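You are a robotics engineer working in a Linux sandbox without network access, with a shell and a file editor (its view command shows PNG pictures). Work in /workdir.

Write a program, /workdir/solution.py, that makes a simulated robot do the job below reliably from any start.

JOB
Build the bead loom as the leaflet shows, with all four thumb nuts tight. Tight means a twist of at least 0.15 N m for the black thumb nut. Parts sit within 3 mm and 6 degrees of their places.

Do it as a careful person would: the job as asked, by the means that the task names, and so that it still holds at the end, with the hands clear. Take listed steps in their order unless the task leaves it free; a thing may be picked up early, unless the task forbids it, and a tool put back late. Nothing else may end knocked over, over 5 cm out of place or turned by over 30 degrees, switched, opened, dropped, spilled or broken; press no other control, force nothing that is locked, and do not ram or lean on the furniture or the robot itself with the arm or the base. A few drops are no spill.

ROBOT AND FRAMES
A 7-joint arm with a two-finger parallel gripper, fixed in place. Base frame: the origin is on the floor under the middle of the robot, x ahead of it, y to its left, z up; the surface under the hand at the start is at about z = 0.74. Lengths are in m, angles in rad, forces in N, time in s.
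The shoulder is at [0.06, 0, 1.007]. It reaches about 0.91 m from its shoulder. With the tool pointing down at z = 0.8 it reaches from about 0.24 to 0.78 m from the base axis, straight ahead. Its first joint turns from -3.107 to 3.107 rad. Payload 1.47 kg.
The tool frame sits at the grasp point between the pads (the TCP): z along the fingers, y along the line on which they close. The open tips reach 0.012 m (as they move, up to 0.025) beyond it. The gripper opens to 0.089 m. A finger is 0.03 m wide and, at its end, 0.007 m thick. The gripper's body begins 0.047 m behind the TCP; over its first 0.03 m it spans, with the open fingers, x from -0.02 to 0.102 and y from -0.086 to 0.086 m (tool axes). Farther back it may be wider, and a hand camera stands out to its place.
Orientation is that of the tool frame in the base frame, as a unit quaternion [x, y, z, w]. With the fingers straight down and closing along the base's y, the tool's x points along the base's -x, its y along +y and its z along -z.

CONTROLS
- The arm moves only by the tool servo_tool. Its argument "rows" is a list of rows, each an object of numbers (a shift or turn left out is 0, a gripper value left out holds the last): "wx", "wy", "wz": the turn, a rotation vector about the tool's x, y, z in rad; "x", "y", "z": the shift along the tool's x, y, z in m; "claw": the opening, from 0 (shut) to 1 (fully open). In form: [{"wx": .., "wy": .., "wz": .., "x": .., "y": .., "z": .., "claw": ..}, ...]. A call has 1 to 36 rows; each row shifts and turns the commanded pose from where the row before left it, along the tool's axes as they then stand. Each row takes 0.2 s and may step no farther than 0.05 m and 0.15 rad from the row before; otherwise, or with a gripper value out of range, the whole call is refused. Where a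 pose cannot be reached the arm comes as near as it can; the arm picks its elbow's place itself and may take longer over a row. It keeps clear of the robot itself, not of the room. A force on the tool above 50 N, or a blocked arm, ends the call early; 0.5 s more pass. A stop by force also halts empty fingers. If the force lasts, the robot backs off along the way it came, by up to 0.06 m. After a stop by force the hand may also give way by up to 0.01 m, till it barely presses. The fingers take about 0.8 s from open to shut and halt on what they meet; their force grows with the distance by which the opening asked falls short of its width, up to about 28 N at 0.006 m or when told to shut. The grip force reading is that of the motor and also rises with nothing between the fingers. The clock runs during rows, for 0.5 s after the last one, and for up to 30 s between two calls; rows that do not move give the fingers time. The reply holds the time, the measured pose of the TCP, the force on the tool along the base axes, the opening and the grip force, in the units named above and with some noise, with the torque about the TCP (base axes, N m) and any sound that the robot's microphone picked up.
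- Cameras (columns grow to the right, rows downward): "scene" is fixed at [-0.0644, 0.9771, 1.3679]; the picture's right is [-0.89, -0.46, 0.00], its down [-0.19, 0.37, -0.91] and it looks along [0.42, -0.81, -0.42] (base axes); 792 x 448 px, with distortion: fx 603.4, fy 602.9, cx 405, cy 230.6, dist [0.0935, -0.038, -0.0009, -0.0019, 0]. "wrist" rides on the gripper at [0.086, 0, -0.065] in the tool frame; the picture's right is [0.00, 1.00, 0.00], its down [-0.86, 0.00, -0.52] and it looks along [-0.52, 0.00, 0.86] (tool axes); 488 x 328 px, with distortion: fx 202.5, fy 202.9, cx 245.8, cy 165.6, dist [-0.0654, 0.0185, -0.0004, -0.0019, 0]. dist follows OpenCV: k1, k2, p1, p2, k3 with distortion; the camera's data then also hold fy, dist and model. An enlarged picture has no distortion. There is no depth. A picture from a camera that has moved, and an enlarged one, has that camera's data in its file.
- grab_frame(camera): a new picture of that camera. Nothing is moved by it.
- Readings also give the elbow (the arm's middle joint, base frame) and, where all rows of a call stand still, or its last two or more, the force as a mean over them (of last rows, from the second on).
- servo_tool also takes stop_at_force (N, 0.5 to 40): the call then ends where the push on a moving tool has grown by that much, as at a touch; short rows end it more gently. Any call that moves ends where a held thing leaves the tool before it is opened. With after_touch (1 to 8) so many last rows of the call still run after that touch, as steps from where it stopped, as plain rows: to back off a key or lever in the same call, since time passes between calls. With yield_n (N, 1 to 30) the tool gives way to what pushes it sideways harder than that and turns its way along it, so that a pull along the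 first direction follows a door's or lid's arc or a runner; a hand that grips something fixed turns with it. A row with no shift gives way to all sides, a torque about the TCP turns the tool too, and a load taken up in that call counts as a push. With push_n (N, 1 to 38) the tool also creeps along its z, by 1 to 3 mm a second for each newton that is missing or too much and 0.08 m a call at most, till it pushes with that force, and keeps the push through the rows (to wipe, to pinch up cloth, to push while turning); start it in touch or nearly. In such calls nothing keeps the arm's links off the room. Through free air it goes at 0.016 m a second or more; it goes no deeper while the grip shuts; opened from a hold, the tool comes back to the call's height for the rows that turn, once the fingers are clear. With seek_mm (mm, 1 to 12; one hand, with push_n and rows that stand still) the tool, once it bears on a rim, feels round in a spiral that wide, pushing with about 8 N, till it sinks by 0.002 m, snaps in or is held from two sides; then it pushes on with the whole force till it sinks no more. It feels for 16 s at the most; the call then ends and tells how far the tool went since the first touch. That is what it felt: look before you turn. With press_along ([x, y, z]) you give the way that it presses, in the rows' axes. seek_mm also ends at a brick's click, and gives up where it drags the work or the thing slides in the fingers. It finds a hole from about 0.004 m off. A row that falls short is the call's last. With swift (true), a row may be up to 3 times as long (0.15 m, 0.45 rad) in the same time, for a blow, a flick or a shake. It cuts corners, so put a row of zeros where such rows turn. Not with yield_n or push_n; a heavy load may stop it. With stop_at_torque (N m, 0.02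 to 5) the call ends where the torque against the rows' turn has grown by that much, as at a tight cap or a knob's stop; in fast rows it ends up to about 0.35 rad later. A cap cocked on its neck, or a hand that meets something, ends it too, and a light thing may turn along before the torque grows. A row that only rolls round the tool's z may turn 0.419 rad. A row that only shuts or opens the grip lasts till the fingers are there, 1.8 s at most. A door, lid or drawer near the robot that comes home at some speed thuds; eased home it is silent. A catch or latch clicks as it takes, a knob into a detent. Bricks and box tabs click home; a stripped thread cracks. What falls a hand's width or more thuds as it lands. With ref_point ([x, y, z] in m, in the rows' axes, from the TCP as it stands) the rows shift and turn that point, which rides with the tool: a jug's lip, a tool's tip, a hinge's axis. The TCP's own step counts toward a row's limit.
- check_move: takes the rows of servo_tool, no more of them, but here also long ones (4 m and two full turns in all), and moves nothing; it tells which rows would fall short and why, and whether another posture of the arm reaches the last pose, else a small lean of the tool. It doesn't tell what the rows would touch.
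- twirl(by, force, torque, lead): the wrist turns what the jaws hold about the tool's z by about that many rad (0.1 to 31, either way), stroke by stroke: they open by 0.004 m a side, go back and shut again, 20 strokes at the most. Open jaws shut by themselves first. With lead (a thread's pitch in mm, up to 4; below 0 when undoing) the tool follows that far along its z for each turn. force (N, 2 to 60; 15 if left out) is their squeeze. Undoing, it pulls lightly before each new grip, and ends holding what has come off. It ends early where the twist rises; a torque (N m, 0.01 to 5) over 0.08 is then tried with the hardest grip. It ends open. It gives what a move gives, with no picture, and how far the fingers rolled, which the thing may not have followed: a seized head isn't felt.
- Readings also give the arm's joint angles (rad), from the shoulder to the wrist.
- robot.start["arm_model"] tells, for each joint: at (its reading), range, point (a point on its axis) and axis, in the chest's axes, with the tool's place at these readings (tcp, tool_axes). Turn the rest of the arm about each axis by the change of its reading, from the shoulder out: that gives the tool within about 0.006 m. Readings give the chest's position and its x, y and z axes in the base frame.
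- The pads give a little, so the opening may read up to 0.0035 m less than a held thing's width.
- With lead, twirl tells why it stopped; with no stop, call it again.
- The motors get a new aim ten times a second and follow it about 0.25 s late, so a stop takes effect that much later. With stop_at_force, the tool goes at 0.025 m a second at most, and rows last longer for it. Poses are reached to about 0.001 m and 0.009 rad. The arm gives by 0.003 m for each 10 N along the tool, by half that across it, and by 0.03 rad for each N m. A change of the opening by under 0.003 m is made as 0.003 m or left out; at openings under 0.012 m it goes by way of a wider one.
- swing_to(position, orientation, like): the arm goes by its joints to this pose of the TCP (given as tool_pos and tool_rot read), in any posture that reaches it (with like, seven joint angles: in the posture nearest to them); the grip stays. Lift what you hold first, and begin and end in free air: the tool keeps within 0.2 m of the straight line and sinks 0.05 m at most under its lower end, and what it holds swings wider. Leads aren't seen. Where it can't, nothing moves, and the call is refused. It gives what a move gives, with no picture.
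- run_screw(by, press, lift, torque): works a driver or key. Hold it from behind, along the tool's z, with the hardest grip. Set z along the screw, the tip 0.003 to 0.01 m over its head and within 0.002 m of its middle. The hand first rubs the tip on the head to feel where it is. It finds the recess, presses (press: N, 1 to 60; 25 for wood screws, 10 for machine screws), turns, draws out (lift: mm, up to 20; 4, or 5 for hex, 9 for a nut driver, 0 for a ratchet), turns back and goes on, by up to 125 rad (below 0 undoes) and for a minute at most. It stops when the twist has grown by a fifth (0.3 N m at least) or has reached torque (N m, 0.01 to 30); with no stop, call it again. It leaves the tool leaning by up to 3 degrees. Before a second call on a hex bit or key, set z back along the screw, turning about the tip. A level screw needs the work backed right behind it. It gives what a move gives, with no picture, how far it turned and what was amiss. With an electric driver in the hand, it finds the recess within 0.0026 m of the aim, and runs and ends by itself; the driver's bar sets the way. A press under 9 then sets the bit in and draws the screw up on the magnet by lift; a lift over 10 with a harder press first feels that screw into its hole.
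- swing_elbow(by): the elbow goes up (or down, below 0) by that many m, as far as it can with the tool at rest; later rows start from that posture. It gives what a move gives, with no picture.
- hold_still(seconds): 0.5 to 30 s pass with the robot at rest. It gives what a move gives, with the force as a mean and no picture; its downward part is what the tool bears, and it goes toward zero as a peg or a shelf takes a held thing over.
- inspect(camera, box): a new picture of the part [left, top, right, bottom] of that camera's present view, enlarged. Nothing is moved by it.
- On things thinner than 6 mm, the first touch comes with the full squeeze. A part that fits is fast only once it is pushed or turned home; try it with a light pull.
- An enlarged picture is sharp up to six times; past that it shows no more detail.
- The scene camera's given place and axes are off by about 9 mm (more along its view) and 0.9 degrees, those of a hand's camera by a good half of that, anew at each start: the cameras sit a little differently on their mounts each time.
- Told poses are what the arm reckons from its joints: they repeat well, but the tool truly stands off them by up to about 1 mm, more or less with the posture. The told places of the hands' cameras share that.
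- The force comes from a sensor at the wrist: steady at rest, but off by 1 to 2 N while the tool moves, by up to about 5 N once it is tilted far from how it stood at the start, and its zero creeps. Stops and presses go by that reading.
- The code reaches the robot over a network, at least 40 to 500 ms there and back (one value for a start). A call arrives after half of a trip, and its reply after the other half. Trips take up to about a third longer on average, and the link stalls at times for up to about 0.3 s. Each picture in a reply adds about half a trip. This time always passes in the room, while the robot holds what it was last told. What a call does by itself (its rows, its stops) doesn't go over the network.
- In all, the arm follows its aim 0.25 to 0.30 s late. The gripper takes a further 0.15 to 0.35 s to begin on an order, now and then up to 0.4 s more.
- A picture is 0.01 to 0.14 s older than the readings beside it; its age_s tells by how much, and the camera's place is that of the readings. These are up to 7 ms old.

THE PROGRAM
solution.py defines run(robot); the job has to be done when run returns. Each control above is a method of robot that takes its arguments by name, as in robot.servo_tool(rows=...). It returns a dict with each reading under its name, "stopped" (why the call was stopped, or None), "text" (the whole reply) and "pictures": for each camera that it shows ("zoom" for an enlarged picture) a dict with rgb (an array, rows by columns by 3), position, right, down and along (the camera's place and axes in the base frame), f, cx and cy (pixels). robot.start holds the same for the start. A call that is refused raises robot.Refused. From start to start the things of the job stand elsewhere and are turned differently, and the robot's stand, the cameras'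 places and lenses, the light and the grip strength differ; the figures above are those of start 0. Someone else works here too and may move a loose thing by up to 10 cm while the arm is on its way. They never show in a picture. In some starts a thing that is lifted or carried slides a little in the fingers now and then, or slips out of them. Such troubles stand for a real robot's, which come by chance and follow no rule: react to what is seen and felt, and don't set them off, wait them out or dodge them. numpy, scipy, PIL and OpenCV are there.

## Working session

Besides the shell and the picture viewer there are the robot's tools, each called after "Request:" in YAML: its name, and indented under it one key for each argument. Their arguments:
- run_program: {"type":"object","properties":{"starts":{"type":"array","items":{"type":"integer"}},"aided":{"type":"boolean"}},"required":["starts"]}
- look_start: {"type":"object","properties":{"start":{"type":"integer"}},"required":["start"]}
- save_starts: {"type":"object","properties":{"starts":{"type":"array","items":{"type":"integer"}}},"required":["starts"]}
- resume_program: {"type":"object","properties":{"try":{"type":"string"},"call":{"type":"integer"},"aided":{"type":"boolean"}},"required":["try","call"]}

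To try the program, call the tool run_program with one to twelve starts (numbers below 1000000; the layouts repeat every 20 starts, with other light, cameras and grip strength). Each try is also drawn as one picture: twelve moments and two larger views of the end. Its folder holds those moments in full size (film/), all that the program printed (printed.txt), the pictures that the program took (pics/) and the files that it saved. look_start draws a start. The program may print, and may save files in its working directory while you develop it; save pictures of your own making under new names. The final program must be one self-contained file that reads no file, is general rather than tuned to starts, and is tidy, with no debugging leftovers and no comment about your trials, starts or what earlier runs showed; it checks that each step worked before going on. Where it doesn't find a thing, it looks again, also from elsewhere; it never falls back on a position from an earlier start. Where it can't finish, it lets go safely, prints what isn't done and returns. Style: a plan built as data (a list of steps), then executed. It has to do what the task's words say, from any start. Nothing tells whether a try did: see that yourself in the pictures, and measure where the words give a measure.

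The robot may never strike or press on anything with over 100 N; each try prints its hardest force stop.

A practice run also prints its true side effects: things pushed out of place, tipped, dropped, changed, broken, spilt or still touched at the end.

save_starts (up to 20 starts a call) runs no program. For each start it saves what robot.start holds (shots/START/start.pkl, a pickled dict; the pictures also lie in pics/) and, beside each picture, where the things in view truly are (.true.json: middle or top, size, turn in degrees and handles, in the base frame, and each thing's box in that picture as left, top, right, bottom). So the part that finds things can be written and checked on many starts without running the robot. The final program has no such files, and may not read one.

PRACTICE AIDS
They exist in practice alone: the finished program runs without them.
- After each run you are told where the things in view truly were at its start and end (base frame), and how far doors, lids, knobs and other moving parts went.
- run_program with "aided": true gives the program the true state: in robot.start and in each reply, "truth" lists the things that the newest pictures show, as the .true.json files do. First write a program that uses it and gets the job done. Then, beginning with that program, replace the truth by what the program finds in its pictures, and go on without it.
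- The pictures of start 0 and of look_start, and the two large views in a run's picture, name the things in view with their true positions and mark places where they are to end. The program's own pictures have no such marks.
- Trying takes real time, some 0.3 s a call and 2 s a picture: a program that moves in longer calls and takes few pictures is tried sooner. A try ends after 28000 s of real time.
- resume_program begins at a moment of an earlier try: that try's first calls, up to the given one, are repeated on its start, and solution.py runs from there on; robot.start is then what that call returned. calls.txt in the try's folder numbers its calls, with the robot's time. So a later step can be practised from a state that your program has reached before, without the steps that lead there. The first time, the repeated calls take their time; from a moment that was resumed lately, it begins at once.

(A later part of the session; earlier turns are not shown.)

```bash
cd /workdir && cat src/g_job.py dev/hooks.py; cat dev/x_drops.py dev/x_subset.py
```

```text
# ---------------------------------------------------------------- the job

TRIES = 9
HELD = (2 * MM, 1.5 * MM, 0.5 * MM, 0.006, 0.02, 0.006)
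SLID = (4 * MM, 1.5 * MM, 4 * MM, 0.02, 0.2, 0.02)
SEATED = (0.8 * MM, 0.8 * MM, 0.6 * MM, 0.01, 0.01, 0.02)


class Job(Worker):
    """Carries out the steps of the plan."""

    # ------------------------------------------------------------ choosing

    def choose(self, step):
        """The part to take next and its move; the flag tells whether that move ends on the step's seat."""
        scene, seat = self.scene, self.scene.seat(step)
        for stray in scene.strays():
            move = stray.kind is not step.kind and self.staging(stray, off_bed=True)
            if move:
                return stray, move, False
        parts = sorted(scene.loose(step.kind), key=lambda part: (part not in scene.strays(), norm(part.middle - seat[:3, 3])))
        if step.red:
            parts = [max(parts, key=lambda part: part.redness)]
        for part in parts:
            ends = [seat @ turn for turn in part.kind.turns]
            move = self.planner.transfer(part, ends, scene.things(part))
            tippy = part.kind.berth is not None
            if move and (tippy or move.place.cost < 4 or part.kind.rest_of(part.pose) == 0):
                return part, move, True
            staging = self.staging(part)
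            if staging or move:
                return part, staging or move, not staging
        raise Mishap(f"no way to take a {step.kind.name}", parts[0].middle)

    def staging(self, part, off_bed=False):
        """A move that sets the part down in a free place, in the handiest rest that can be reached."""
        scene = self.scene
        spots = [spot for spot in scene.free_spots(part) if not off_bed or spot[2] < scene.bed.pose[2, 3] + 2 * FELT]
        for rest, _ in part.kind.rests:
            moves = [self.planner.transfer(part, [pose(spot) @ spin @ part.kind.resting(rest) @ turn for spin in SPINS
                                                  for turn in part.kind.turns], scene.things(part)) for spot in spots[:3]]
            if any(moves):
                return min(filter(None, moves), key=lambda move: move.cost)
        return None

    # ------------------------------------------------------------ taking and letting go

    def take(self, part, move):
        """Looks at the part once more and grips it."""
        arm, scene, grip = self.arm, self.scene, move.grip
        turn, planned = inv(part.pose) @ move.pick.pose, Thing(part.kind, part.pose)
        self.travel(move.pick.pose @ grip.pose, move.pick.opening)
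        view = self.snap(part.skin, 2.6)
        score = scene.follow_part(part, [view]) if nearest_views([view], part.middle, 1) else 1.0
        note("  seen %.2f" % score, (part.middle - planned.middle) / MM, "polar", arm.polar(arm.pose)[3:], "joints", arm.joints)  #dev
        show("pick", [view], [part], scene.things())  #dev
        if score < CERTAIN:
            scene.parts.remove(part)
            raise Mishap(f"the {part.kind.name} is not where it was", part.middle)
        tool = part.pose @ turn @ grip.pose
        if clearance(hand_shape(move.pick.opening), tool, scene.things(part)) < 0 or norm(part.middle - planned.middle) > 4 * MM:
            raise Mishap(f"the {part.kind.name} has moved")
        self.go([shifted(tool, (arm.aim[2, 3] - tool[2, 3] - 4 * MM) * Z)], trust=1.0)
        if self.lower(tool) and arm.pose[2, 3] > tool[2, 3] + 2 * MM:
            raise Mishap(f"the hand met something on its way to the {part.kind.name}", part.middle)
        arm.grip(0)
        error = inv(tool) @ arm.pose
        note("  grip", arm.opening / MM, "error", error[:3, 3] / MM, arm.reply["contact_force"])  #dev
        self.load, self.width = part, grip.width
        self.hold = inv(grip.pose @ pose(error[:3, 3] * (1, 0, 1), rotvec(error) * Y))
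        self.check_load()

    def release(self, opening):
        self.load = None
        self.arm.grip(opening)
        self.arm.aim = self.arm.pose
        self.rise()

    def set_down(self, move):
        part, goal = self.load, move.place.pose @ inv(self.hold)
        self.travel(goal)
        self.sight_load(self.snap(part.skin, 2.3))
        self.go([shifted(move.place.pose @ inv(self.hold), 0.012 * Z)], step=0.015)
        self.lower(shifted(move.place.pose @ inv(self.hold), -6 * MM * Z), [6 * MM], force=3.0)
        note("  set down", (part.pose - move.place.pose)[:3, 3] / MM)  #dev
        part.pose = move.place.pose
        self.release(move.place.opening)

    # ------------------------------------------------------------ fitting

    def sight_load(self, view):
        """Measures how the part sits in the fingers: about as it was taken, or else slid and swung."""
        part, tool = self.load, self.arm.pose
        pads = tool @ pose((tip_reach(self.width) - 6 * MM) * Z)
        T, share = fit(part.shape, part.pose, [view], HELD, pivot=pads)
        slides = [pads @ pose((x, 0, z), swing * Y) @ inv(pads) @ part.pose
                  for swing in (0, -0.15, 0.15, -0.35, 0.35) for z in (0, 5 * MM, 10 * MM) for x in (0, -4 * MM, 4 * MM)]
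        slid, slid_share = best_fit(part.shape, slides, [view], SLID, pivot=pads, enough=0.78)
        note("  held %.2f" % share, (inv(tool) @ T - self.hold)[:3, 3] / MM, np.degrees(rotvec(inv(tool) @ T @ inv(self.hold))),  #dev
             "slid %.2f" % slid_share, (inv(tool) @ slid - self.hold)[:3, 3] / MM, np.degrees(rotvec(inv(tool) @ slid @ inv(self.hold))))  #dev
        if max(share, slid_share) > 0.4:
            part.pose = slid if slid_share > share + 0.06 else T
            self.hold = inv(tool) @ part.pose

    def sight(self, step):
        """Measures the held part and the bed under it in one picture."""
        scene, part = self.scene, self.load
        seat = scene.seat(step)[:3, 3]
        view = self.snap(np.vstack([part.skin, seat + grid(0.02, 0.02)]), 2.3)
        self.sight_load(view)
        tracked = scene.track_bed(view, seat, scene.parts)
        show("sight", [view], [part, scene.bed], scene.parts)  #dev
        return tracked

    def find_bed(self):
        views = [view for angles in SEARCH_VIEWS for view in self.look_at(self.scene.bed.middle, *angles)]
        if not self.scene.relocate_bed(views):
            raise Mishap("the bed cannot be made out")

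    def height(self, step, part=None):
        """How far the part, by default the held one, is above its seat, in mm."""
        return misfit(part or self.load, self.scene.seat(step))[1] / MM

    def bear_down(self, step, force):
        """Lowers the held part straight toward its seat until that takes this force."""
        below = 4 + force
        marks = (*step.rims, step.thread, self.height(step))
        self.lower(shifted(self.arm.aim, -(self.height(step) + below) * MM * Z), [(mark + below) * MM for mark in marks], force)
        note("  bear", force, "%.1f" % self.height(step), self.arm.reply["contact_force"], self.arm.reply["stopped"] is not None)  #dev

    def push_home(self, step):
        """Pushes the held part down, feeling round for its guide where it is stuck; tells whether it got in."""
        entered = (step.rims[-1] + step.thread) / 2
        self.bear_down(step, 4.0)
        for _ in range(3):
            if self.height(step) > step.thread + 1.2:
                self.bear_down(step, step.push)
            stuck = self.height(step)
            if stuck < entered:
                break
            self.check_load(self.arm.seek())
            note("  seek %.1f" % self.height(step), self.arm.reply["stopped"], self.arm.reply["time_s"])  #dev
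            self.bear_down(step, 3.0)
            if self.height(step) > stuck - 1.5:
                break
        return -6 < self.height(step) < entered

    def insert(self, step, turn):
        """Brings the held part over its seat and down into it."""
        def goal(height):
            return shifted(self.scene.seat(step) @ turn @ inv(self.hold), height * MM * Z)

        for _ in range(3):
            self.travel(goal(0))
            if not self.sight(step):
                self.find_bed()
                self.travel(goal(0))
            self.go([goal((self.arm.aim - goal(2))[2, 3] / MM), goal(step.rims[0] + 10)], step=0.015)
            self.sight(step)
            self.go([goal(step.rims[0] + 6)], trust=1.0)
            note("  above", self.arm.pose[:3, :3].T @ (self.arm.pose - goal(step.rims[0] + 6))[:3, 3] / MM)  #dev
            self.arm.follow([goal(step.rims[0] + 5)])
            if self.push_home(step):
                return
        raise Mishap(f"the {step.kind.name} does not go into its place")

    def tighten(self, step):
        """Runs the nut down until the twist asked for is reached."""
        part, arm = self.load, self.arm
        on_stud = shifted(self.scene.seat(step), self.height(step) * MM * Z)
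        tool = self.planner.turning_pose(on_stud @ from_above(5.5) @ pose(-tip_reach(NUT_WIDTH) * Z), self.scene.leaflet)
        if norm((tool - arm.pose)[:3, 3]) > 4 * MM or norm(rotvec(inv(tool) @ arm.pose) * (1, 1, 0.1)) > 0.04:
            self.release(max(self.width, NUT_WIDTH) + 0.012)
            self.travel(tool)
            self.lower(tool)
            note("  regrip", (arm.pose - tool)[:3, 3] / MM)  #dev
            self.hold = inv(arm.pose) @ on_stud
        self.load = None
        note("  twirl from", arm.joints)  #dev
        for _ in range(6):
            stopped = arm.screw(NUT_TORQUE)
            part.pose = arm.pose @ self.hold
            note("  twirl %.1f" % self.height(step, part), stopped, self.arm.reply["time_s"], self.arm.reply["text"][-330:].replace("\n", " | "))  #dev
            if stopped and ("torque" in stopped or "nothing" in stopped):
                return "torque" in stopped and self.height(step, part) < 2.5
        return False

    def seated(self, part, views):
        """Whether the views show the part on its seat."""
        others, seat = self.scene.around(part.middle, part), self.scene.seat(part.step)
        T, share = fit(part.shape, part.pose, views, SEATED, others, (5, 3, 2))
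        free, free_share = best_fit(part.shape, [shifted(part.pose, height * MM * Z) for height in (0, 4, 8)], views,
                                    (3 * MM, 3 * MM, 3 * MM, 0.05, 0.05, 0.05), others, enough=1.0)
        aside, above, angle = misfit(Thing(part.kind, free), seat)
        note("  seated %.2f free %.2f" % (share, free_share), np.array([aside / MM, above / MM, np.degrees(angle)]))  #dev
        show("seated", views, [Thing(part.kind, T)], others)  #dev
        return share > 0.45 and (free_share < share + 0.1 or (np.hypot(aside, above) < 3 * MM and angle < 0.1))

    def fit_part(self, step, part, move):
        scene = self.scene
        turn = inv(scene.seat(step)) @ move.place.pose
        aside, above, angle = misfit(part, scene.seat(step))
        engaged = aside < 2 * MM and above < (step.rims[-1] - 1) * MM and angle < 0.08
        self.take(part, move)
        if not (engaged and self.push_home(step)):
            self.insert(step, turn)
        tight = not step.thread or self.tighten(step)
        part.pose, part.step = scene.seat(step) @ turn, step
        self.release(max(move.place.opening, self.arm.opening))
        view = self.snap(np.vstack([part.skin, scene.seat(step)[:3, 3] + grid(0.02, 0.02)]), 2.3)
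        scene.track_bed(view, part.middle, scene.parts)
        if not (tight and self.seated(part, [view])):
            scene.parts.remove(part)
            raise Mishap(f"the {part.kind.name} is not seated", part.middle)

    # ------------------------------------------------------------ the plan

    def free_hand(self):
        """Sets down what the hand holds, opens it and lifts it clear."""
        part = self.load
        if part is None:
            self.arm.grip(self.arm.opening + 6 * MM)
            return self.rise()
        self.rise()
        for spot in self.scene.free_spots(part)[:1]:
            self.travel(shifted(self.arm.aim, (spot - part.middle) * (1, 1, 0)))
        self.lower(shifted(self.arm.aim, (TABLE - 5 * MM - part.skin[:, 2].min()) * Z))
        self.scene.parts.remove(part)
        self.release(self.width + 8 * MM)

    def recover(self, mishap):
        """Frees the hand after a mishap; returns the place that needs a look, if any."""
        part = self.load
        self.free_hand()
        if self.arm.tangled():
            note("  tangled", self.arm.joints)  #dev
            self.go_home()
        return part.middle if part else mishap.near

    def carry_out(self, step):
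        note("==", step.name, self.arm.reply["time_s"])  #dev
        trouble = None
        for _ in range(TRIES):
            try:
                self.search(self.recover(trouble) if trouble else None)
                trouble = None
                if step not in self.scene.open_steps():
                    return
                part, move, final = self.choose(step)
                note("  move", final, "cost %.1f %.1f %.1f" % (move.grip.cost, move.pick.cost, move.place.cost), "width", move.grip.width, move.pick.opening, move.place.opening)  #dev
                if final:
                    return self.fit_part(step, part, move)
                self.take(part, move)
                self.set_down(move)
            except Mishap as mishap:
                note("  MISHAP", mishap, mishap.near, self.arm.reply["time_s"])  #dev
                trouble = mishap
        raise Unfinished(f"{step.name}: {trouble}")

    def review(self):
        """Looks the loom over, and reopens the steps whose parts are not on their seats."""
        scene = self.scene
        views = [view for shift, *angles in BED_VIEWS
                 for view in self.look_at(apply(scene.bed.pose, (0, 0, BED_TOP)) + shift * scene.frame()[:3, 1], *angles)]
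        scene.relocate_bed(views)
        for part in scene.fitted():
            note("review", part.step.name)  #dev
            if not self.seated(part, nearest_views(views, part.middle, 3)):
                scene.parts.remove(part)

    def build(self):
        self.survey()
        for _ in range(3):
            for step in self.scene.open_steps():
                self.carry_out(step)
            self.review()
            if not self.scene.open_steps():
                return


def run(robot):
    job = Job(robot)
    try:
        job.build()
    except (Mishap, Unfinished, robot.Refused) as reason:
        print("Stopped:", reason)
        with contextlib.suppress(Mishap, robot.Refused):
            job.free_hand()
    left = [step.name for step in job.scene.open_steps()]
    print("Not done: " + ", ".join(left) if left else "The loom is built.")
    note("END", job.arm.reply["time_s"], left)  #dev


# dev hooks
import time as _time
np.set_printoptions(precision=2, suppress=True, linewidth=200)
_LOG = open("log.txt", "w")
_IMS = []
def note(*a):
    print(*[np.round(x, 3) if isinstance(x, (float, np.floating)) else x for x in a], file=_LOG, flush=True)
def _overlay(v, bodies, others=()):
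    im = v.rgb.copy()
    for b in bodies:
        P, n = v.outline(b.shape, b.pose); P = P[v.shows(P, [o for o in others if o is not b])]
        im[v.pixels(P)] = (0, 255, 255)
    return im
def show(tag, views, bodies, others=()):
    for v in views:
        _IMS.append(0)
        cv2.imwrite(f"v{len(_IMS):03d}_{tag}.jpg", _overlay(v, bodies, others)[..., ::-1], [cv2.IMWRITE_JPEG_QUALITY, 92])
import pickle
def _vd(v): return dict(rgb=v.rgb, camera=v.camera, told=v.told, f=v.focal, middle=v.middle, screens=[(s.pose, s.opening) for s in v.screens])
_snap = Worker.snap
def _snap2(self, *a, **k):
    v = _snap(self, *a, **k)
    for s in v.screens: s.opening = round(self.arm.opening, 3)
    v.truth = self._last.get("truth")
    return v
Worker.snap = _snap2
def _state(s): return dict(mount=s.mount, bed=s.bed.pose, leaflet=s.leaflet.pose, trays=[t.pose for t in s.trays],
                           parts=[(p.kind.name, p.pose, p.step.name if p.step else None) for p in s.parts])
_NAMES = {"post": "post", "roller": "roller", "thumb nut": "nut", "comb": "comb", "pin": "pin", "reel": "thread reel"}
def _build(self):
    insp = self.robot.inspect
    job = self
    class R:
        def __getattr__(s, k): return getattr(job._robot, k)
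        def inspect(s, **k):
            job._last = insp(**k); return job._last
    self._robot, self.robot = self.robot, R()
    rng = np.random.default_rng(int(self._robot.start["pictures"]["scene"]["rgb"].sum()) % 100000)
    self.survey()
    scene, arm = self.scene, self.arm
    nfit = [0, 0, 4, 6, 6, 10][rng.integers(6)]
    Job.tighten = lambda self, step: True
    for k, step in enumerate(PLAN):
        try:
            if not scene.loose(step.kind): continue
            step.red = False
            part, move, final = self.choose(step)
            if k < nfit:
                try: self.fit_part(step, part, move)
                except Mishap as m:
                    note("mishap", m); self.free_hand()
                continue
            self.take(part, move); self.rise()
            things, bulk = self.obstacles(), self.bulk()
            end = lifted(move.place.pose @ inv(self.hold), bulk, safe_height(things))
            path = self.planner.route(end, hand_shape(round(arm.opening, 3)), bulk, things)
            cut = int(np.clip(rng.uniform(-0.25, 1.1), 0, 1) * len(path))
            if cut: self.go(path[:cut], step=0.024)
            self.load = None; scene.parts.remove(part)
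            arm.follow(path[cut:cut + 2] + [(path[cut:cut + 2] or [arm.aim])[-1]] * 3, step=0.024, opening=self.width + 5 * MM)
            near = scene.on_floor(apply(arm.pose @ self.hold, part.shape.middle))
            views = [view for angles in SEARCH_VIEWS for view in self.look_at(near, *angles)]
            scene.relocate_bed(views)
            truth = {(t["name"], tuple(t["centre"])): t for v in views for t in v.truth or []}
            known = [p.middle for p in scene.parts if p.kind is part.kind] + getattr(self, "_dropped", {}).get(part.kind, [])
            mine = [t for t in truth.values() if _NAMES[part.kind.name] in t["name"] and all(norm(np.array(t["centre"]) - m) > 0.008 for m in known)]
            close, t = [], None
            if mine:
                t = min(mine, key=lambda t: norm(np.array(t["centre"]) - near))
                c = np.array(t["centre"])
                self.__dict__.setdefault("_dropped", {}).setdefault(part.kind, []).append(c)
                for roll, slant in ((1.4, 0.6), (0.0, 0.4), (-1.4, 0.6)) if c[2] > 0.7 else ():
                    T = self.planner.viewpoint(c, self.obstacles(), roll, slant, 0.22, [self.bulk()])
                    if T is not None:
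                        self.travel(T, FULL_OPENING)
                        close.append(self.snap(c + 1.2 * part.shape.radius * np.vstack([np.eye(3), -np.eye(3)]), 2.6))
            note("DROP", step.name, cut, len(path), near, t)
            pickle.dump(dict(kind=part.kind.name, near=near, truth=t, all=list(truth.values()), state=_state(scene),
                             views=[_vd(v) for v in views], close=[_vd(v) for v in close]), open(f"drop{k:02d}.pkl", "wb"))
        except Mishap as m:
            note("mishap", m)
            with contextlib.suppress(Mishap): self.recover(m)
Job.build = _build
Scene.strays = lambda self: []
_ALL = list(PLAN)
def _build(self):
    self.survey()
    for step in _ALL[10:]:
        try: self.carry_out(step)
        except Unfinished as e:
            note("UNFINISHED", e); self.free_hand()
    self.review()
Job.build = _build
TRIES = 3
```

```bash
cd /workdir && cat dev/d13.py dev/dr.py dev/fake.py dev/ed.py dev/sum.py dev/lg.py; ls runs | tail -40
```

```text
exec(open('/workdir/dev/sv.py').read())
exec(open('/workdir/dev/dr.py').read().split("DROPS=")[1].split('\n',1)[1])
def note(*a): pass
lens=pose((.086,0,-.065),np.array([[0,1,0],[-.857,0,-.515],[-.515,0,.857]]).T)
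def truths(k):
    T=[]
    for f in glob.glob(f'/workdir/shots/{k%20}/pics/*.true.json'):
        j=json.load(open(f));T+=j if isinstance(j,list) else j.get('things',[])
    return T
R={};ims=[];lab=[]
for d in sorted(glob.glob('/workdir/runs/014_start*')+glob.glob('/workdir/runs/013_start*')):
    sc=mkscene(pickle.load(open(d+'/state.pkl','rb')));T=truths(int(d[-2:]));todo=list(sc.parts)
    for f in sorted(glob.glob(d+'/pics/*_zoom.json'),key=lambda f:int(os.path.basename(f).split('_')[0]))[11:]:
        j=json.load(open(f))
        if abs(j['position'][2]-1.36)<.1: continue
        tool=pose(j['position'],np.array([j['right'],j['down'],j['along']]).T)@inv(lens)
        for p in todo:
            if norm((tool[:3,3]-p.middle)[:2])<.013 and tool[2,3]<.9:
                todo.remove(p)
                if len(sys.argv)>1 and p.kind.name[:4] not in sys.argv: break
                w=p.kind.pinches[0][1]*MM
                v=View(loadpic(f[:-5]+'.png'),sc.mount,sc.cast,[Thing(Kind('h',hand_shape(round(w+.014,3),False)),tool)])
                t=min(T,key=lambda t:norm(np.array(t['centre'])-p.middle));before=p.pose
                if p.kind is ROLLER: p.pose=shifted(p.pose,(.7555-p.middle[2])*Z)
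                s=sc.follow_part(p,[v]);e=(p.middle-t['centre'])/MM
                R.setdefault(p.kind.name,[]).append((s,*e))
                if s<.25 or 2.5<norm(e)<15 or abs(p.pose[2,2]-before[2,2])>.5: print(d[-2:],p.kind.name,'%.2f'%s,np.round(e,1));ims.append(overlay(v,[p],1,sc.things()));lab.append(d[-2:]+' %.2f'%s)
                break
for k,r in R.items():
    r=np.array(r);r2=r[np.abs(r[:,1:]).max(1)<15];print(k,len(r),'score',np.percentile(r[:,0],[0,10,50]),'err',r2[:,1:].mean(0),r2[:,1:].std(0))
if ims: montage(ims[:16],'/workdir/pics/c.png',4,lab)
import os
os.environ.setdefault('SRC','a_geometry b_shapes b_vision b_things c_arm d_plan e_scene')
exec(open('/workdir/dev/lib.py').read())
def note(*a): pass
DROPS=sorted(glob.glob('/workdir/runs/015_*/drop*.pkl'))
KN={k.name:k for k in KINDS}
def mkview(d):
    R=d['told'][:3,:3]
    v=View(dict(right=R[:,0],down=R[:,1],along=R[:,2],position=d['told'][:3,3],f=d['f'],cx=d['middle'][0],cy=d['middle'][1],rgb=d['rgb']))
    v.camera=d['camera'];v.screens=[Thing(Kind('hand',hand_shape(o,False)),T) for T,o in d['screens']]
    return v
def mkscene(s):
    sc=Scene();sc.mount=s['mount'];sc.cast=s.get('cast',0.);sc.bed=Thing(BED,s['bed']);sc.leaflet=Thing(LEAFLET,s['leaflet'])
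    sc.trays=[Thing(k,T) for k,T in zip(TRAYS,s['trays'])]
    SN={st.name:st for st in PLAN}
    sc.parts=[Thing(KN[k],T,SN.get(st)) for k,T,st in s['parts']]
    return sc
def load(f):
    d=pickle.load(open(f,'rb'));d['views']=[mkview(v) for v in d['views']];d['close']=[mkview(v) for v in d['close']];d['scene']=mkscene(d['state']);d['id']=f.split('start')[1][:2]+'.'+f[-6:-4]
    return d
# dry run of the job's logic on recorded survey pictures, with an ideal arm
exec(open('/workdir/dev/sv.py').read())
for _f in ('f_work','g_job'): exec(compile(open(f'/workdir/src/{_f}.py').read(),_f,'exec'))
def show(*a): pass
import pickle
class R:
    class Refused(Exception): pass
    def __init__(s,k): s.start=pickle.load(open(f'/workdir/shots/{k}/start.pkl','rb'))
d=sys.argv[1];k=int(d.split('start')[1])%20
cache_f=f'/tmp/scene_{k}.pkl'
j=Job(R(k));s=j.scene
o,V=survey_of(d);s.sketch(o);s.calibrate(V);s.detect(V,s.area(.036),False)
print(s.lacking())
for step in PLAN:
    t=time.time();part,m,final=j.choose(step);t=time.time()-t
    a,b=m.pick.pose@m.grip.pose,m.place.pose@m.grip.pose
    print(step.name,final,'%.1f %.1f %.1f'%(m.grip.cost,m.pick.cost,m.place.cost),m.grip.width,round(m.pick.opening,3),round(m.place.opening,3),j.arm.polar(a)[1:],j.arm.polar(b)[1:],'%.1fs'%t)
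    part.pose,part.step=m.place.pose,step
def sub(f,a,b,n=1):
    f='/workdir/src/'+f+'.py'
    s=open(f).read(); assert s.count(a)>=1,(f,a); open(f,'w').write(s.replace(a,b,n))
import sys,glob,re
for d in sorted(glob.glob(f'/workdir/runs/{sys.argv[1]}_*'),key=lambda d:int(d.split('start')[1])):
    L=open(d+'/log.txt').read().split('\n');step=''
    print('####',d.split('/')[-1],open(d+'/printed.txt').read().strip()[-200:].replace('\n',' | '))
    for l in L:
        if l.startswith('=='): step=l[3:]
        if re.search('MISHAP|STOP|seek|gone|END|regrip|move False|no viewpoint|DROP',l) or ('adopt' in l and step): print('  ',step,'|',l.strip()[:150])
# log with picture numbers: python dev/lg.py RUNDIR 'step' [lines]
import sys,re
L=open(sys.argv[1]+'/log.txt').read().split('\n')
i=[k for k,l in enumerate(L) if l.startswith('== '+sys.argv[2])][int(sys.argv[4]) if len(sys.argv)>4 else 0]
for l in L[i:i+int(sys.argv[3]) if len(sys.argv)>3 else i+30]: print(l[:170])
010_start15
011_start2
011_start3
011_start4
011_start5
011_start6
011_start8
012_start5
013_start40
013_start41
013_start42
013_start43
013_start44
013_start45
013_start46
013_start47
013_start48
013_start49
013_start50
013_start51
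014_start52
014_start53
014_start54
014_start55
014_start56
014_start57
014_start58
014_start59
015_start60
015_start61
015_start62
015_start63
015_start64
015_start65
015_start66
015_start67
015_start68
015_start69
015_start70
015_start71
```

```bash
cd /workdir && export OMP_NUM_THREADS=1 OPENBLAS_NUM_THREADS=1 && time python dev/d13.py comb
```

```text
55 comb 0.34 [ 0.3 -2.8  2.8]
55 comb 0.23 [-0.2 -1.2  0.4]
56 comb 0.33 [ 1.7  6.6 11.8]
57 comb 0.23 [-0.  -1.1  0.8]
58 comb 0.15 [-0.3  0.2  0.5]
59 comb 0.26 [-2.   2.1  0.8]
comb 11 score [0.145 0.23  0.306] err [-0.051  0.466  1.5  ] [0.905 2.375 3.399]
real	0m2.294s
user	0m2.142s
sys	0m0.148s
```

View /workdir/pics/c.png

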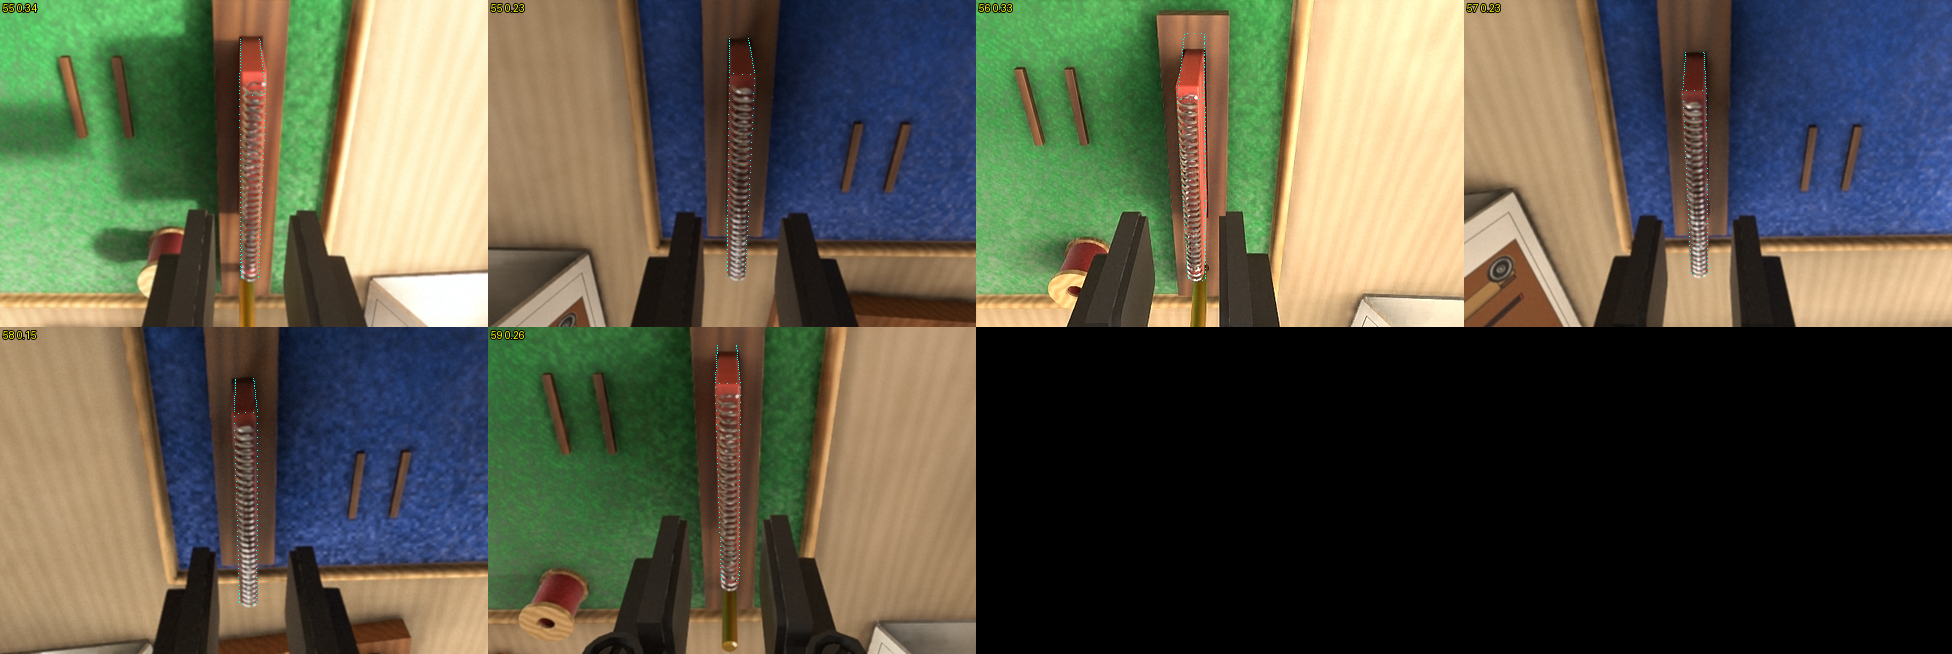

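```bash
cd /workdir && for d in runs/014_start5{5,6,7,9}; do echo "#### $d"; python dev/lg.py $d 'comb 1' 44 2>/dev/null | cut -c1-150; done
```

```text
#### runs/014_start55
== comb 1 1049.4
  move True cost 0.5 0.1 0.0 width 0.008 0.022 0.016
  seen 0.55 [-0.2  -1.89  0.02] polar [-0.   -0.   -0.94] joints [ 0.52  0.5   0.04  1.7  -0.03  0.94 -0.92]
  grip 8.0 error [-0.51 -0.04 -0.41] [-0.5, -0.5, -0.7]
  held 0.95 [ 2.22  0.92 -0.1 ] [-0.07  0.56 -0.04] slid 0.96 [ 2.54  0.91 -0.69] [-0.1   1.06 -0.03]
   bed 0.92 [ 0.33 -0.76  0.02] [-0.   -0.   -0.02]
  held 0.94 [ 1.83 -0.14 -0.07] [ 0.2   0.83 -0.14] slid 0.93 [ 2.25 -0.14 -0.1 ] [ 0.24  1.68 -0.19]
   bed 0.97 [-0.48  0.32 -0.21] [-0.   -0.04  0.03]
  above [ 0.36 -0.39 -0.25]
  bear 4.0 8.8 [-0.6, -0.7, -0.7] True
  bear 10 4.1 [-1.0, -0.1, 0.3] True
   bed 0.80 [ 0.01 -0.35  0.08] [ 0.04 -0.01  0.04]
  seated 0.82 free 0.92 [0.29 7.13 2.24]
== comb 2 1085.6
  move True cost 0.5 0.1 0.0 width 0.008 0.022 0.016
  seen 0.48 [-0.12 -1.42  0.  ] polar [ 0.   -0.    0.98] joints [-0.56  0.48 -0.02  1.73  0.02  0.93  0.97]
  grip 8.0 error [ 0.09 -0.87  0.01] [-0.5, -0.5, -1.0]
  held 0.71 [ 2.16 -0.06 -0.2 ] [ 0.54  1.02 -0.19] slid 0.82 [-1.15  0.87 -4.34] [ 0.49 -3.7  -1.32]
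   bed 0.96 [-0.56  0.44 -0.02] [-0.03  0.   -0.27]
  held 0.69 [ 0.39  0.03 -0.15] [0.11 0.39 0.02] slid 0.83 [ 0.98 -0.52 -1.72] [0.21 1.28 0.67]
   bed 0.82 [ 0.61 -0.22 -0.15] [-0.03 -0.03  0.21]
  above [ 0.51  0.4  -1.19]
  bear 4.0 8.0 [0.8, -0.1, 0.0] True
  bear 10 5.9 [2.0, -0.6, -1.5] True
  seek 4.7 None 1128.1
  bear 3.0 4.7 [-3.3, -3.9, 0.3] True
   bed 0.73 [-7.55 -2.17 -0.08] [-0.02 -0.03 -1.81]
  seated 0.80 free 0.78 [3.29 8.52 0.24]
== pin 1 1133.3
  move True cost 0.5 0.0 0.0 width 0.008 0.022 0.016
  seen 0.44 [-0.16 -0.1  -0.  ] polar [ 0.    0.   -0.03] joints [ 0.41  0.36  0.01  1.9  -0.    0.88 -0.03]
  grip 8.0 error [0.63 0.36 0.6 ] [-0.4, -0.2, -0.6]
  STOP stopped in row 8: the held thing left the tool; the commanded pose is now the measured one [0.55 0.22 0.88] [ 0.4   0.31  0.02  1.89 -0.01  0.9
  MISHAP the pin is not in the fingers [0.55 0.22 0.86] 1145.8
  relocate 0.81 [-0.04  0.56  0.16] [ 0.01  0.   -0.05]
candidates pin [0.5  0.45 0.39 0.38 0.35 0.35 0.33 0.33 0.32 0.32 0.31 0.31 0.31 0.31]
  adopt pin 0.495 [549.1  343.3  743.79] up [-1.  0. -0.] red 0.0
  move True cost 0.5 0.0 0.0 width 0.008 0.022 0.016
  seen 0.60 [-0.22  0.04 -0.03] polar [0.01 0.   0.08] joints [-0.68  0.67 -0.02  1.46  0.02  1.01  0.07]
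  grip 8.0 error [-0.19  0.16 -0.01] [-0.7, -0.7, -0.7]
  held 0.95 [-0.33  0.93 -0.07] [ 0.03  0.35 -0.  ] slid 0.95 [-0.32  0.92 -0.07] [ 0.06  0.38 -0.  ]
   bed 0.93 [-0.16 -0.12  0.02] [-0.01  0.03 -0.04]
  held 0.89 [-0.59 -0.04 -0.01] [-0.01 -0.3   0.  ] slid 0.89 [-0.43 -0.05 -0.31] [ 0.   -0.56  0.  ]
   bed 0.64 [-0.   -0.07  0.1 ] [ 0.03  0.04 -0.03]
#### runs/014_start56
== comb 1 1065.6
  move True cost 0.5 0.2 0.0 width 0.008 0.022 0.016
  seen 0.54 [ 0.21 -3.78 -0.21] polar [-0.    0.   -1.19] joints [ 0.36  0.3   0.02  1.99 -0.01  0.85 -1.19]
  grip 8.1 error [ 0.3   0.12 -0.32] [0.0, -0.2, 0.2]
  held 0.37 [ 1.94 -0.57  0.11] [ 0.03  0.12 -0.19] slid 0.72 [-24.96   0.89   0.98] [  1.13 -28.64   1.06]
   bed 0.95 [ 1.31 -0.01 -0.04] [-0.03  0.   -0.18]
  held 0.71 [-9.37  0.47 -0.39] [ 0.27 -0.61  0.17] slid 0.79 [-15.88  -0.07  -3.86] [  0.64 -13.88   0.39]
   bed 0.97 [-1.   -0.22 -0.25] [ 0.02 -0.01  0.11]
  above [ 0.43  0.09 -0.23]
  bear 4.0 12.9 [0.2, 0.6, 0.5] True
  bear 10 12.8 [-0.6, 0.6, 1.1] True
  seek 2.5 stopped in row 4: it sank and bears again, or is held from two sides; the commanded pose is now the measured one 1102.1
  bear 3.0 2.5 [0.2, 0.6, 0.2] True
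  bear 10 2.4 [0.4, 0.7, 0.2] True
   bed 0.98 [-0.54 -0.32 -0.01] [-0.02  0.    0.06]
  seated 0.69 free 0.81 [2.1  7.01 1.68]
  MISHAP the comb is not seated [ 0.52 -0.08  0.78] 1108.1
  tangled [ 0.08  0.06 -0.28  2.81 -0.07 -0.48  0.04]
  relocate 0.89 [ 0.48 -0.01 -0.45] [-0.07 -0.   -0.11]
candidates comb [0.57 0.56 0.51 0.5  0.42 0.38 0.36 0.28 0.25 0.25 0.24 0.21 0.2  0.19]
  adopt comb 0.569 [ 669.94 -138.77  751.53] up [-0.93  0.01  0.36] red 0.0
  move True cost 0.5 0.1 0.0 width 0.008 0.022 0.016
  seen 0.54 [ 0.09  0.82 -0.  ] polar [0.   0.   0.84] joints [-0.7   0.86 -0.11  1.14  0.09  1.15  0.79]
  grip 8.1 error [-0.13  0.09 -0.86] [0.2, -0.3, 0.7]
  held 0.85 [ 0.31 -0.27  0.15] [ 0.05  0.19 -0.24] slid 0.78 [0.04 1.34 2.66] [-0.21  1.13 -2.46]
   bed 0.90 [0.04 0.23 0.3 ] [-0.05  0.02  0.19]
  STOP stopped in row 5: the force on the tool passed its limit at 50 N (the readings are from after the stop); the commanded pose is now the measured
  MISHAP stopped in row 5: the force on the tool passed its limit at 50 N (the readings are from after the stop); the commanded pose is now the measur
  relocate 0.87 [-0.24  0.16 -0.49] [-0.05 -0.02 -0.17]
candidates comb [0.48 0.47 0.47 0.45 0.41 0.41 0.4  0.39 0.39 0.37 0.36 0.36 0.28 0.18]
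  adopt comb 0.485 [676.02 -48.68 752.02] up [-0.94 -0.01  0.34] red 0.0
  MISHAP no way to take a comb [ 0.68 -0.05  0.75] 1190.8
  relocate 0.86 [-0.42 -0.09  0.06] [-0.02  0.04  0.  ]
gone comb [ 0.67 -0.14  0.75]
gone comb [ 0.68 -0.05  0.75]
candidates comb [0.4  0.37 0.35 0.35 0.28 0.17 0.15 0.15 0.14 0.1  0.09 0.06 0.06 0.  ]
  adopt comb 0.401 [562.94 -89.55 786.9 ] up [-0. -0.  1.] red 0.0
  adopt comb 0.37 [660.64 -21.49 768.34] up [ 0.16 -0.09  0.98] red 0.0
  move True cost 0.5 0.0 0.0 width 0.008 0.022 0.016
  seen 0.68 [-0.04 -0.27  0.  ] polar [ 0.    0.   -0.01] joints [-0.29  0.29  0.12  2.05 -0.04  0.81  0.02]
  grip 8.1 error [-0.48 -0.43  0.17] [0.1, -0.1, 0.3]
  held 0.95 [-0.17  0.03  0.09] [-0.28 -0.12 -0.23] slid 0.92 [-0.52 -0.04  2.33] [-0.81  1.14 -0.2 ]
   bed 0.90 [ 0.68 -0.16  0.2 ] [-0.01  0.01  0.06]
  held 0.85 [-0.19 -0.33  0.06] [-0.36  0.57 -0.04] slid 0.90 [-0.4  -0.45  2.69] [-0.72  1.72  0.12]
#### runs/014_start57
== comb 1 1075.9
  move True cost 0.5 0.1 0.2 width 0.008 0.022 0.016
  seen 0.45 [-0.13 -0.59  0.01] polar [-0.    0.01  0.96] joints [-0.87  0.67  0.21  1.45 -0.15  1.05  1.05]
  grip 7.9 error [ 0.25 -0.03  0.22] [0.5, 0.3, 1.1]
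  held 0.94 [-1.24  0.38  0.11] [ 0.07  0.28 -0.  ] slid 0.95 [-2.99  0.79  4.42] [ 0.09 -0.88 -0.64]
   bed 0.96 [-0.2   0.32  0.37] [0.01 0.02 0.15]
  held 0.85 [ 0.08 -0.24 -0.05] [-0.22 -0.01 -0.02] slid 0.90 [-0.25 -0.18  0.58] [-0.45 -0.25  0.06]
   bed 0.88 [ 0.31 -0.22  0.1 ] [-0.04 -0.05 -0.12]
  above [-0.7  -0.18 -0.38]
  bear 4.0 9.4 [0.6, 0.6, 0.9] True
  bear 10 9.4 [0.4, 0.2, 0.9] True
  seek -0.0 stopped in row 4: it sank and bears again, or is held from two sides; the commanded pose is now the measured one 1102.6
  bear 3.0 -0.0 [0.4, 0.2, 1.4] True
   bed 0.79 [-0.04 -0.14  0.17] [-0.03 -0.04 -0.01]
  seated 0.75 free 0.75 [ 1.75 -2.39  1.79]
== comb 2 1107.1
  move True cost 0.5 0.2 0.2 width 0.008 0.022 0.016
  seen 0.77 [0.91 1.05 0.01] polar [-0.   -0.   -1.15] joints [ 0.38  0.36  0.02  1.91 -0.01  0.87 -1.14]
  grip 7.9 error [ 0.24 -0.7  -0.19] [0.7, 0.0, 1.0]
  held 0.94 [-1.21 -0.27  0.11] [0.06 0.01 0.1 ] slid 0.96 [-2.66 -0.26  3.38] [ 0.18 -1.41 -0.04]
   bed 0.89 [-0.13 -0.32 -0.05] [-0.   -0.03 -0.04]
  held 1.00 [ 0.36  0.13 -0.02] [-0.07  0.76  0.03] slid 0.97 [1.11 0.22 0.02] [-0.09  2.89 -0.09]
   bed 0.89 [-0.08  0.17 -0.14] [-0.03 -0.02  0.11]
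  above [-0.59 -0.21 -0.17]
  bear 4.0 8.7 [0.8, 0.4, 0.5] True
  bear 10 -0.6 [0.6, 0.4, 1.7] True
   bed 0.91 [ 0.08  0.1  -0.06] [-0.01  0.01 -0.07]
  seated 0.90 free 0.92 [ 0.52 -4.32  0.73]
== pin 1 1148.8
  move True cost 0.5 0.0 0.0 width 0.008 0.022 0.016
  seen 0.59 [-0.7  -0.24 -0.01] polar [0.   0.   0.06] joints [-0.8   0.88 -0.02  1.06  0.02  1.2   0.06]
  grip 7.9 error [0.04 0.5  0.17] [0.5, 0.2, 1.0]
  held 0.96 [ 0.07  0.79 -0.01] [-0.12 -0.22 -0.  ] slid 0.96 [ 0.25  0.83 -0.28] [-0.23 -0.43 -0.01]
   bed 0.75 [-0.14 -0.42  0.14] [0.02 0.   0.03]
  held 0.95 [ 0.05 -0.16  0.02] [-0.03 -0.04 -0.  ] slid 0.95 [-0.15 -0.18  0.3 ] [-0.09  0.13 -0.  ]
   bed 0.90 [0.11 0.08 0.24] [ 0.05  0.01 -0.1 ]
  above [ 0.1  -0.39 -0.04]
  bear 4.0 10.5 [0.2, 0.2, 0.9] True
  bear 10 -0.8 [1.9, -0.3, 0.9] True
   bed 0.91 [0.2  0.01 0.01] [0.02 0.01 0.04]
  seated 0.86 free 0.91 [ 2.72 -2.72  0.19]
== pin 2 1179.0
  move True cost 0.5 0.0 0.0 width 0.008 0.022 0.016
  seen 0.48 [-0.18 -0.17 -0.01] polar [0.   0.   0.01] joints [ 0.24  0.28  0.01  2.04 -0.    0.83  0.01]
#### runs/014_start59
== comb 1 1310.1
  move True cost 0.5 0.1 0.1 width 0.008 0.022 0.016
  seen 0.55 [ 0.28 -0.86  0.01] polar [-0.    0.    1.03] joints [ 0.19  0.95 -0.14  0.95  0.12  1.25  0.98]
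  grip 8.1 error [-0.25 -0.02  0.54] [0.2, 0.1, 0.0]
  held 0.94 [-0.3  -0.46 -0.16] [-0.06  0.01  0.02] slid 0.88 [ 0.42 -0.51 -1.84] [-0.1   1.23  0.18]
   bed 0.90 [-0.03  0.1   0.06] [0.01 0.01 0.08]
  held 0.96 [ 0.29 -0.08 -0.23] [-0.2   0.25  0.18] slid 0.97 [ 1.07 -0.04 -2.77] [-0.23  0.76  0.2 ]
   bed 0.91 [0.05 0.21 0.13] [-0.01 -0.03 -0.09]
  above [ 0.1  -0.23 -0.11]
  bear 4.0 -0.1 [-0.5, -0.3, 0.2] True
   bed 0.75 [-0.01 -0.16 -0.01] [-0.    0.02  0.01]
  seated 0.75 free 0.75 [2.01 1.6  3.18]
== comb 2 1344.8
  move True cost 0.5 0.2 0.1 width 0.008 0.022 0.016
  seen 0.61 [-0.33  1.39  0.02] polar [-0.    0.   -1.15] joints [ 1.14  0.56  0.01  1.6  -0.01  0.98 -1.15]
  grip 8.1 error [ 0.42 -0.06 -0.04] [-0.3, -0.3, -0.1]
  held 1.00 [-1.33 -0.97 -0.11] [-0.16  0.33  0.08] slid 0.99 [-0.93 -1.05 -0.84] [-0.18  1.11  0.23]
   bed 0.90 [-0.14 -0.1  -0.02] [0.01 0.01 0.11]
  held 1.00 [ 0.01  0.12 -0.18] [0.1  0.08 0.  ] slid 0.96 [ 0.56 -0.01 -1.96] [0.25 0.37 0.06]
   bed 0.91 [ 0.11  0.04 -0.02] [ 0.   -0.03 -0.1 ]
  above [-0.15  0.    0.12]
  bear 4.0 9.0 [-0.4, -0.4, -0.6] True
  bear 10 -0.3 [-0.4, -0.7, 0.4] True
   bed 0.73 [-0.34  0.04 -0.07] [-0.02 -0.06  0.  ]
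  seated 0.85 free 0.81 [0.72 2.7  0.45]
== pin 1 1381.4
  move True cost 0.5 0.0 0.0 width 0.008 0.022 0.016
  seen 0.65 [-0.52 -0.71 -0.01] polar [ 0.   -0.    0.02] joints [ 1.11  0.47 -0.12  1.75  0.07  0.93 -0.02]
  grip 8.1 error [-0.13  0.49 -0.23] [-0.2, -0.3, -0.1]
  held 1.00 [-0.12 -0.5  -0.17] [0.05 0.29 0.  ] slid 0.95 [ 0.74 -0.56 -1.56] [ 0.02 -0.52 -0.  ]
   bed 0.99 [ 0.29  0.06 -0.15] [-0.02 -0.01  0.11]
  held 1.00 [ 0.23 -0.1  -0.06] [-0.01  0.1   0.  ] slid 1.00 [ 0.52 -0.09 -0.49] [-0.04 -0.15 -0.  ]
   bed 0.93 [0.2  0.31 0.02] [0.01 0.01 0.  ]
  above [ 0.14 -0.42 -0.02]
  bear 4.0 -0.9 [-0.4, -0.4, 0.2] True
   bed 0.98 [ 0.22 -0.27  0.12] [ 0.01  0.02 -0.09]
  seated 0.81 free 0.90 [ 2.16 -1.51  2.07]
== pin 2 1413.3
  move True cost 0.5 0.4 0.4 width 0.008 0.022 0.016
  seen 0.54 [-0.5   0.22 -0.  ] polar [ 0.02 -0.17 -0.12] joints [ 0.01  0.98  0.    0.93  0.02  1.06 -0.13]
  grip 8.1 error [ 0.05  0.14 -0.06] [-0.4, -0.3, -0.2]
  held 0.93 [ 0.56 -0.1  -0.05] [0.01 0.17 0.  ] slid 1.00 [ 2.28 -0.11 -2.59] [ 0.08 -0.78  0.02]
   bed 0.95 [-0.09 -0.19  0.06] [ 0.01  0.   -0.03]
  held 1.00 [-0.37 -0.19  0.07] [-0.02  0.2  -0.  ] slid 1.00 [-2.   -0.17  2.5 ] [-0.14  1.15 -0.02]
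```

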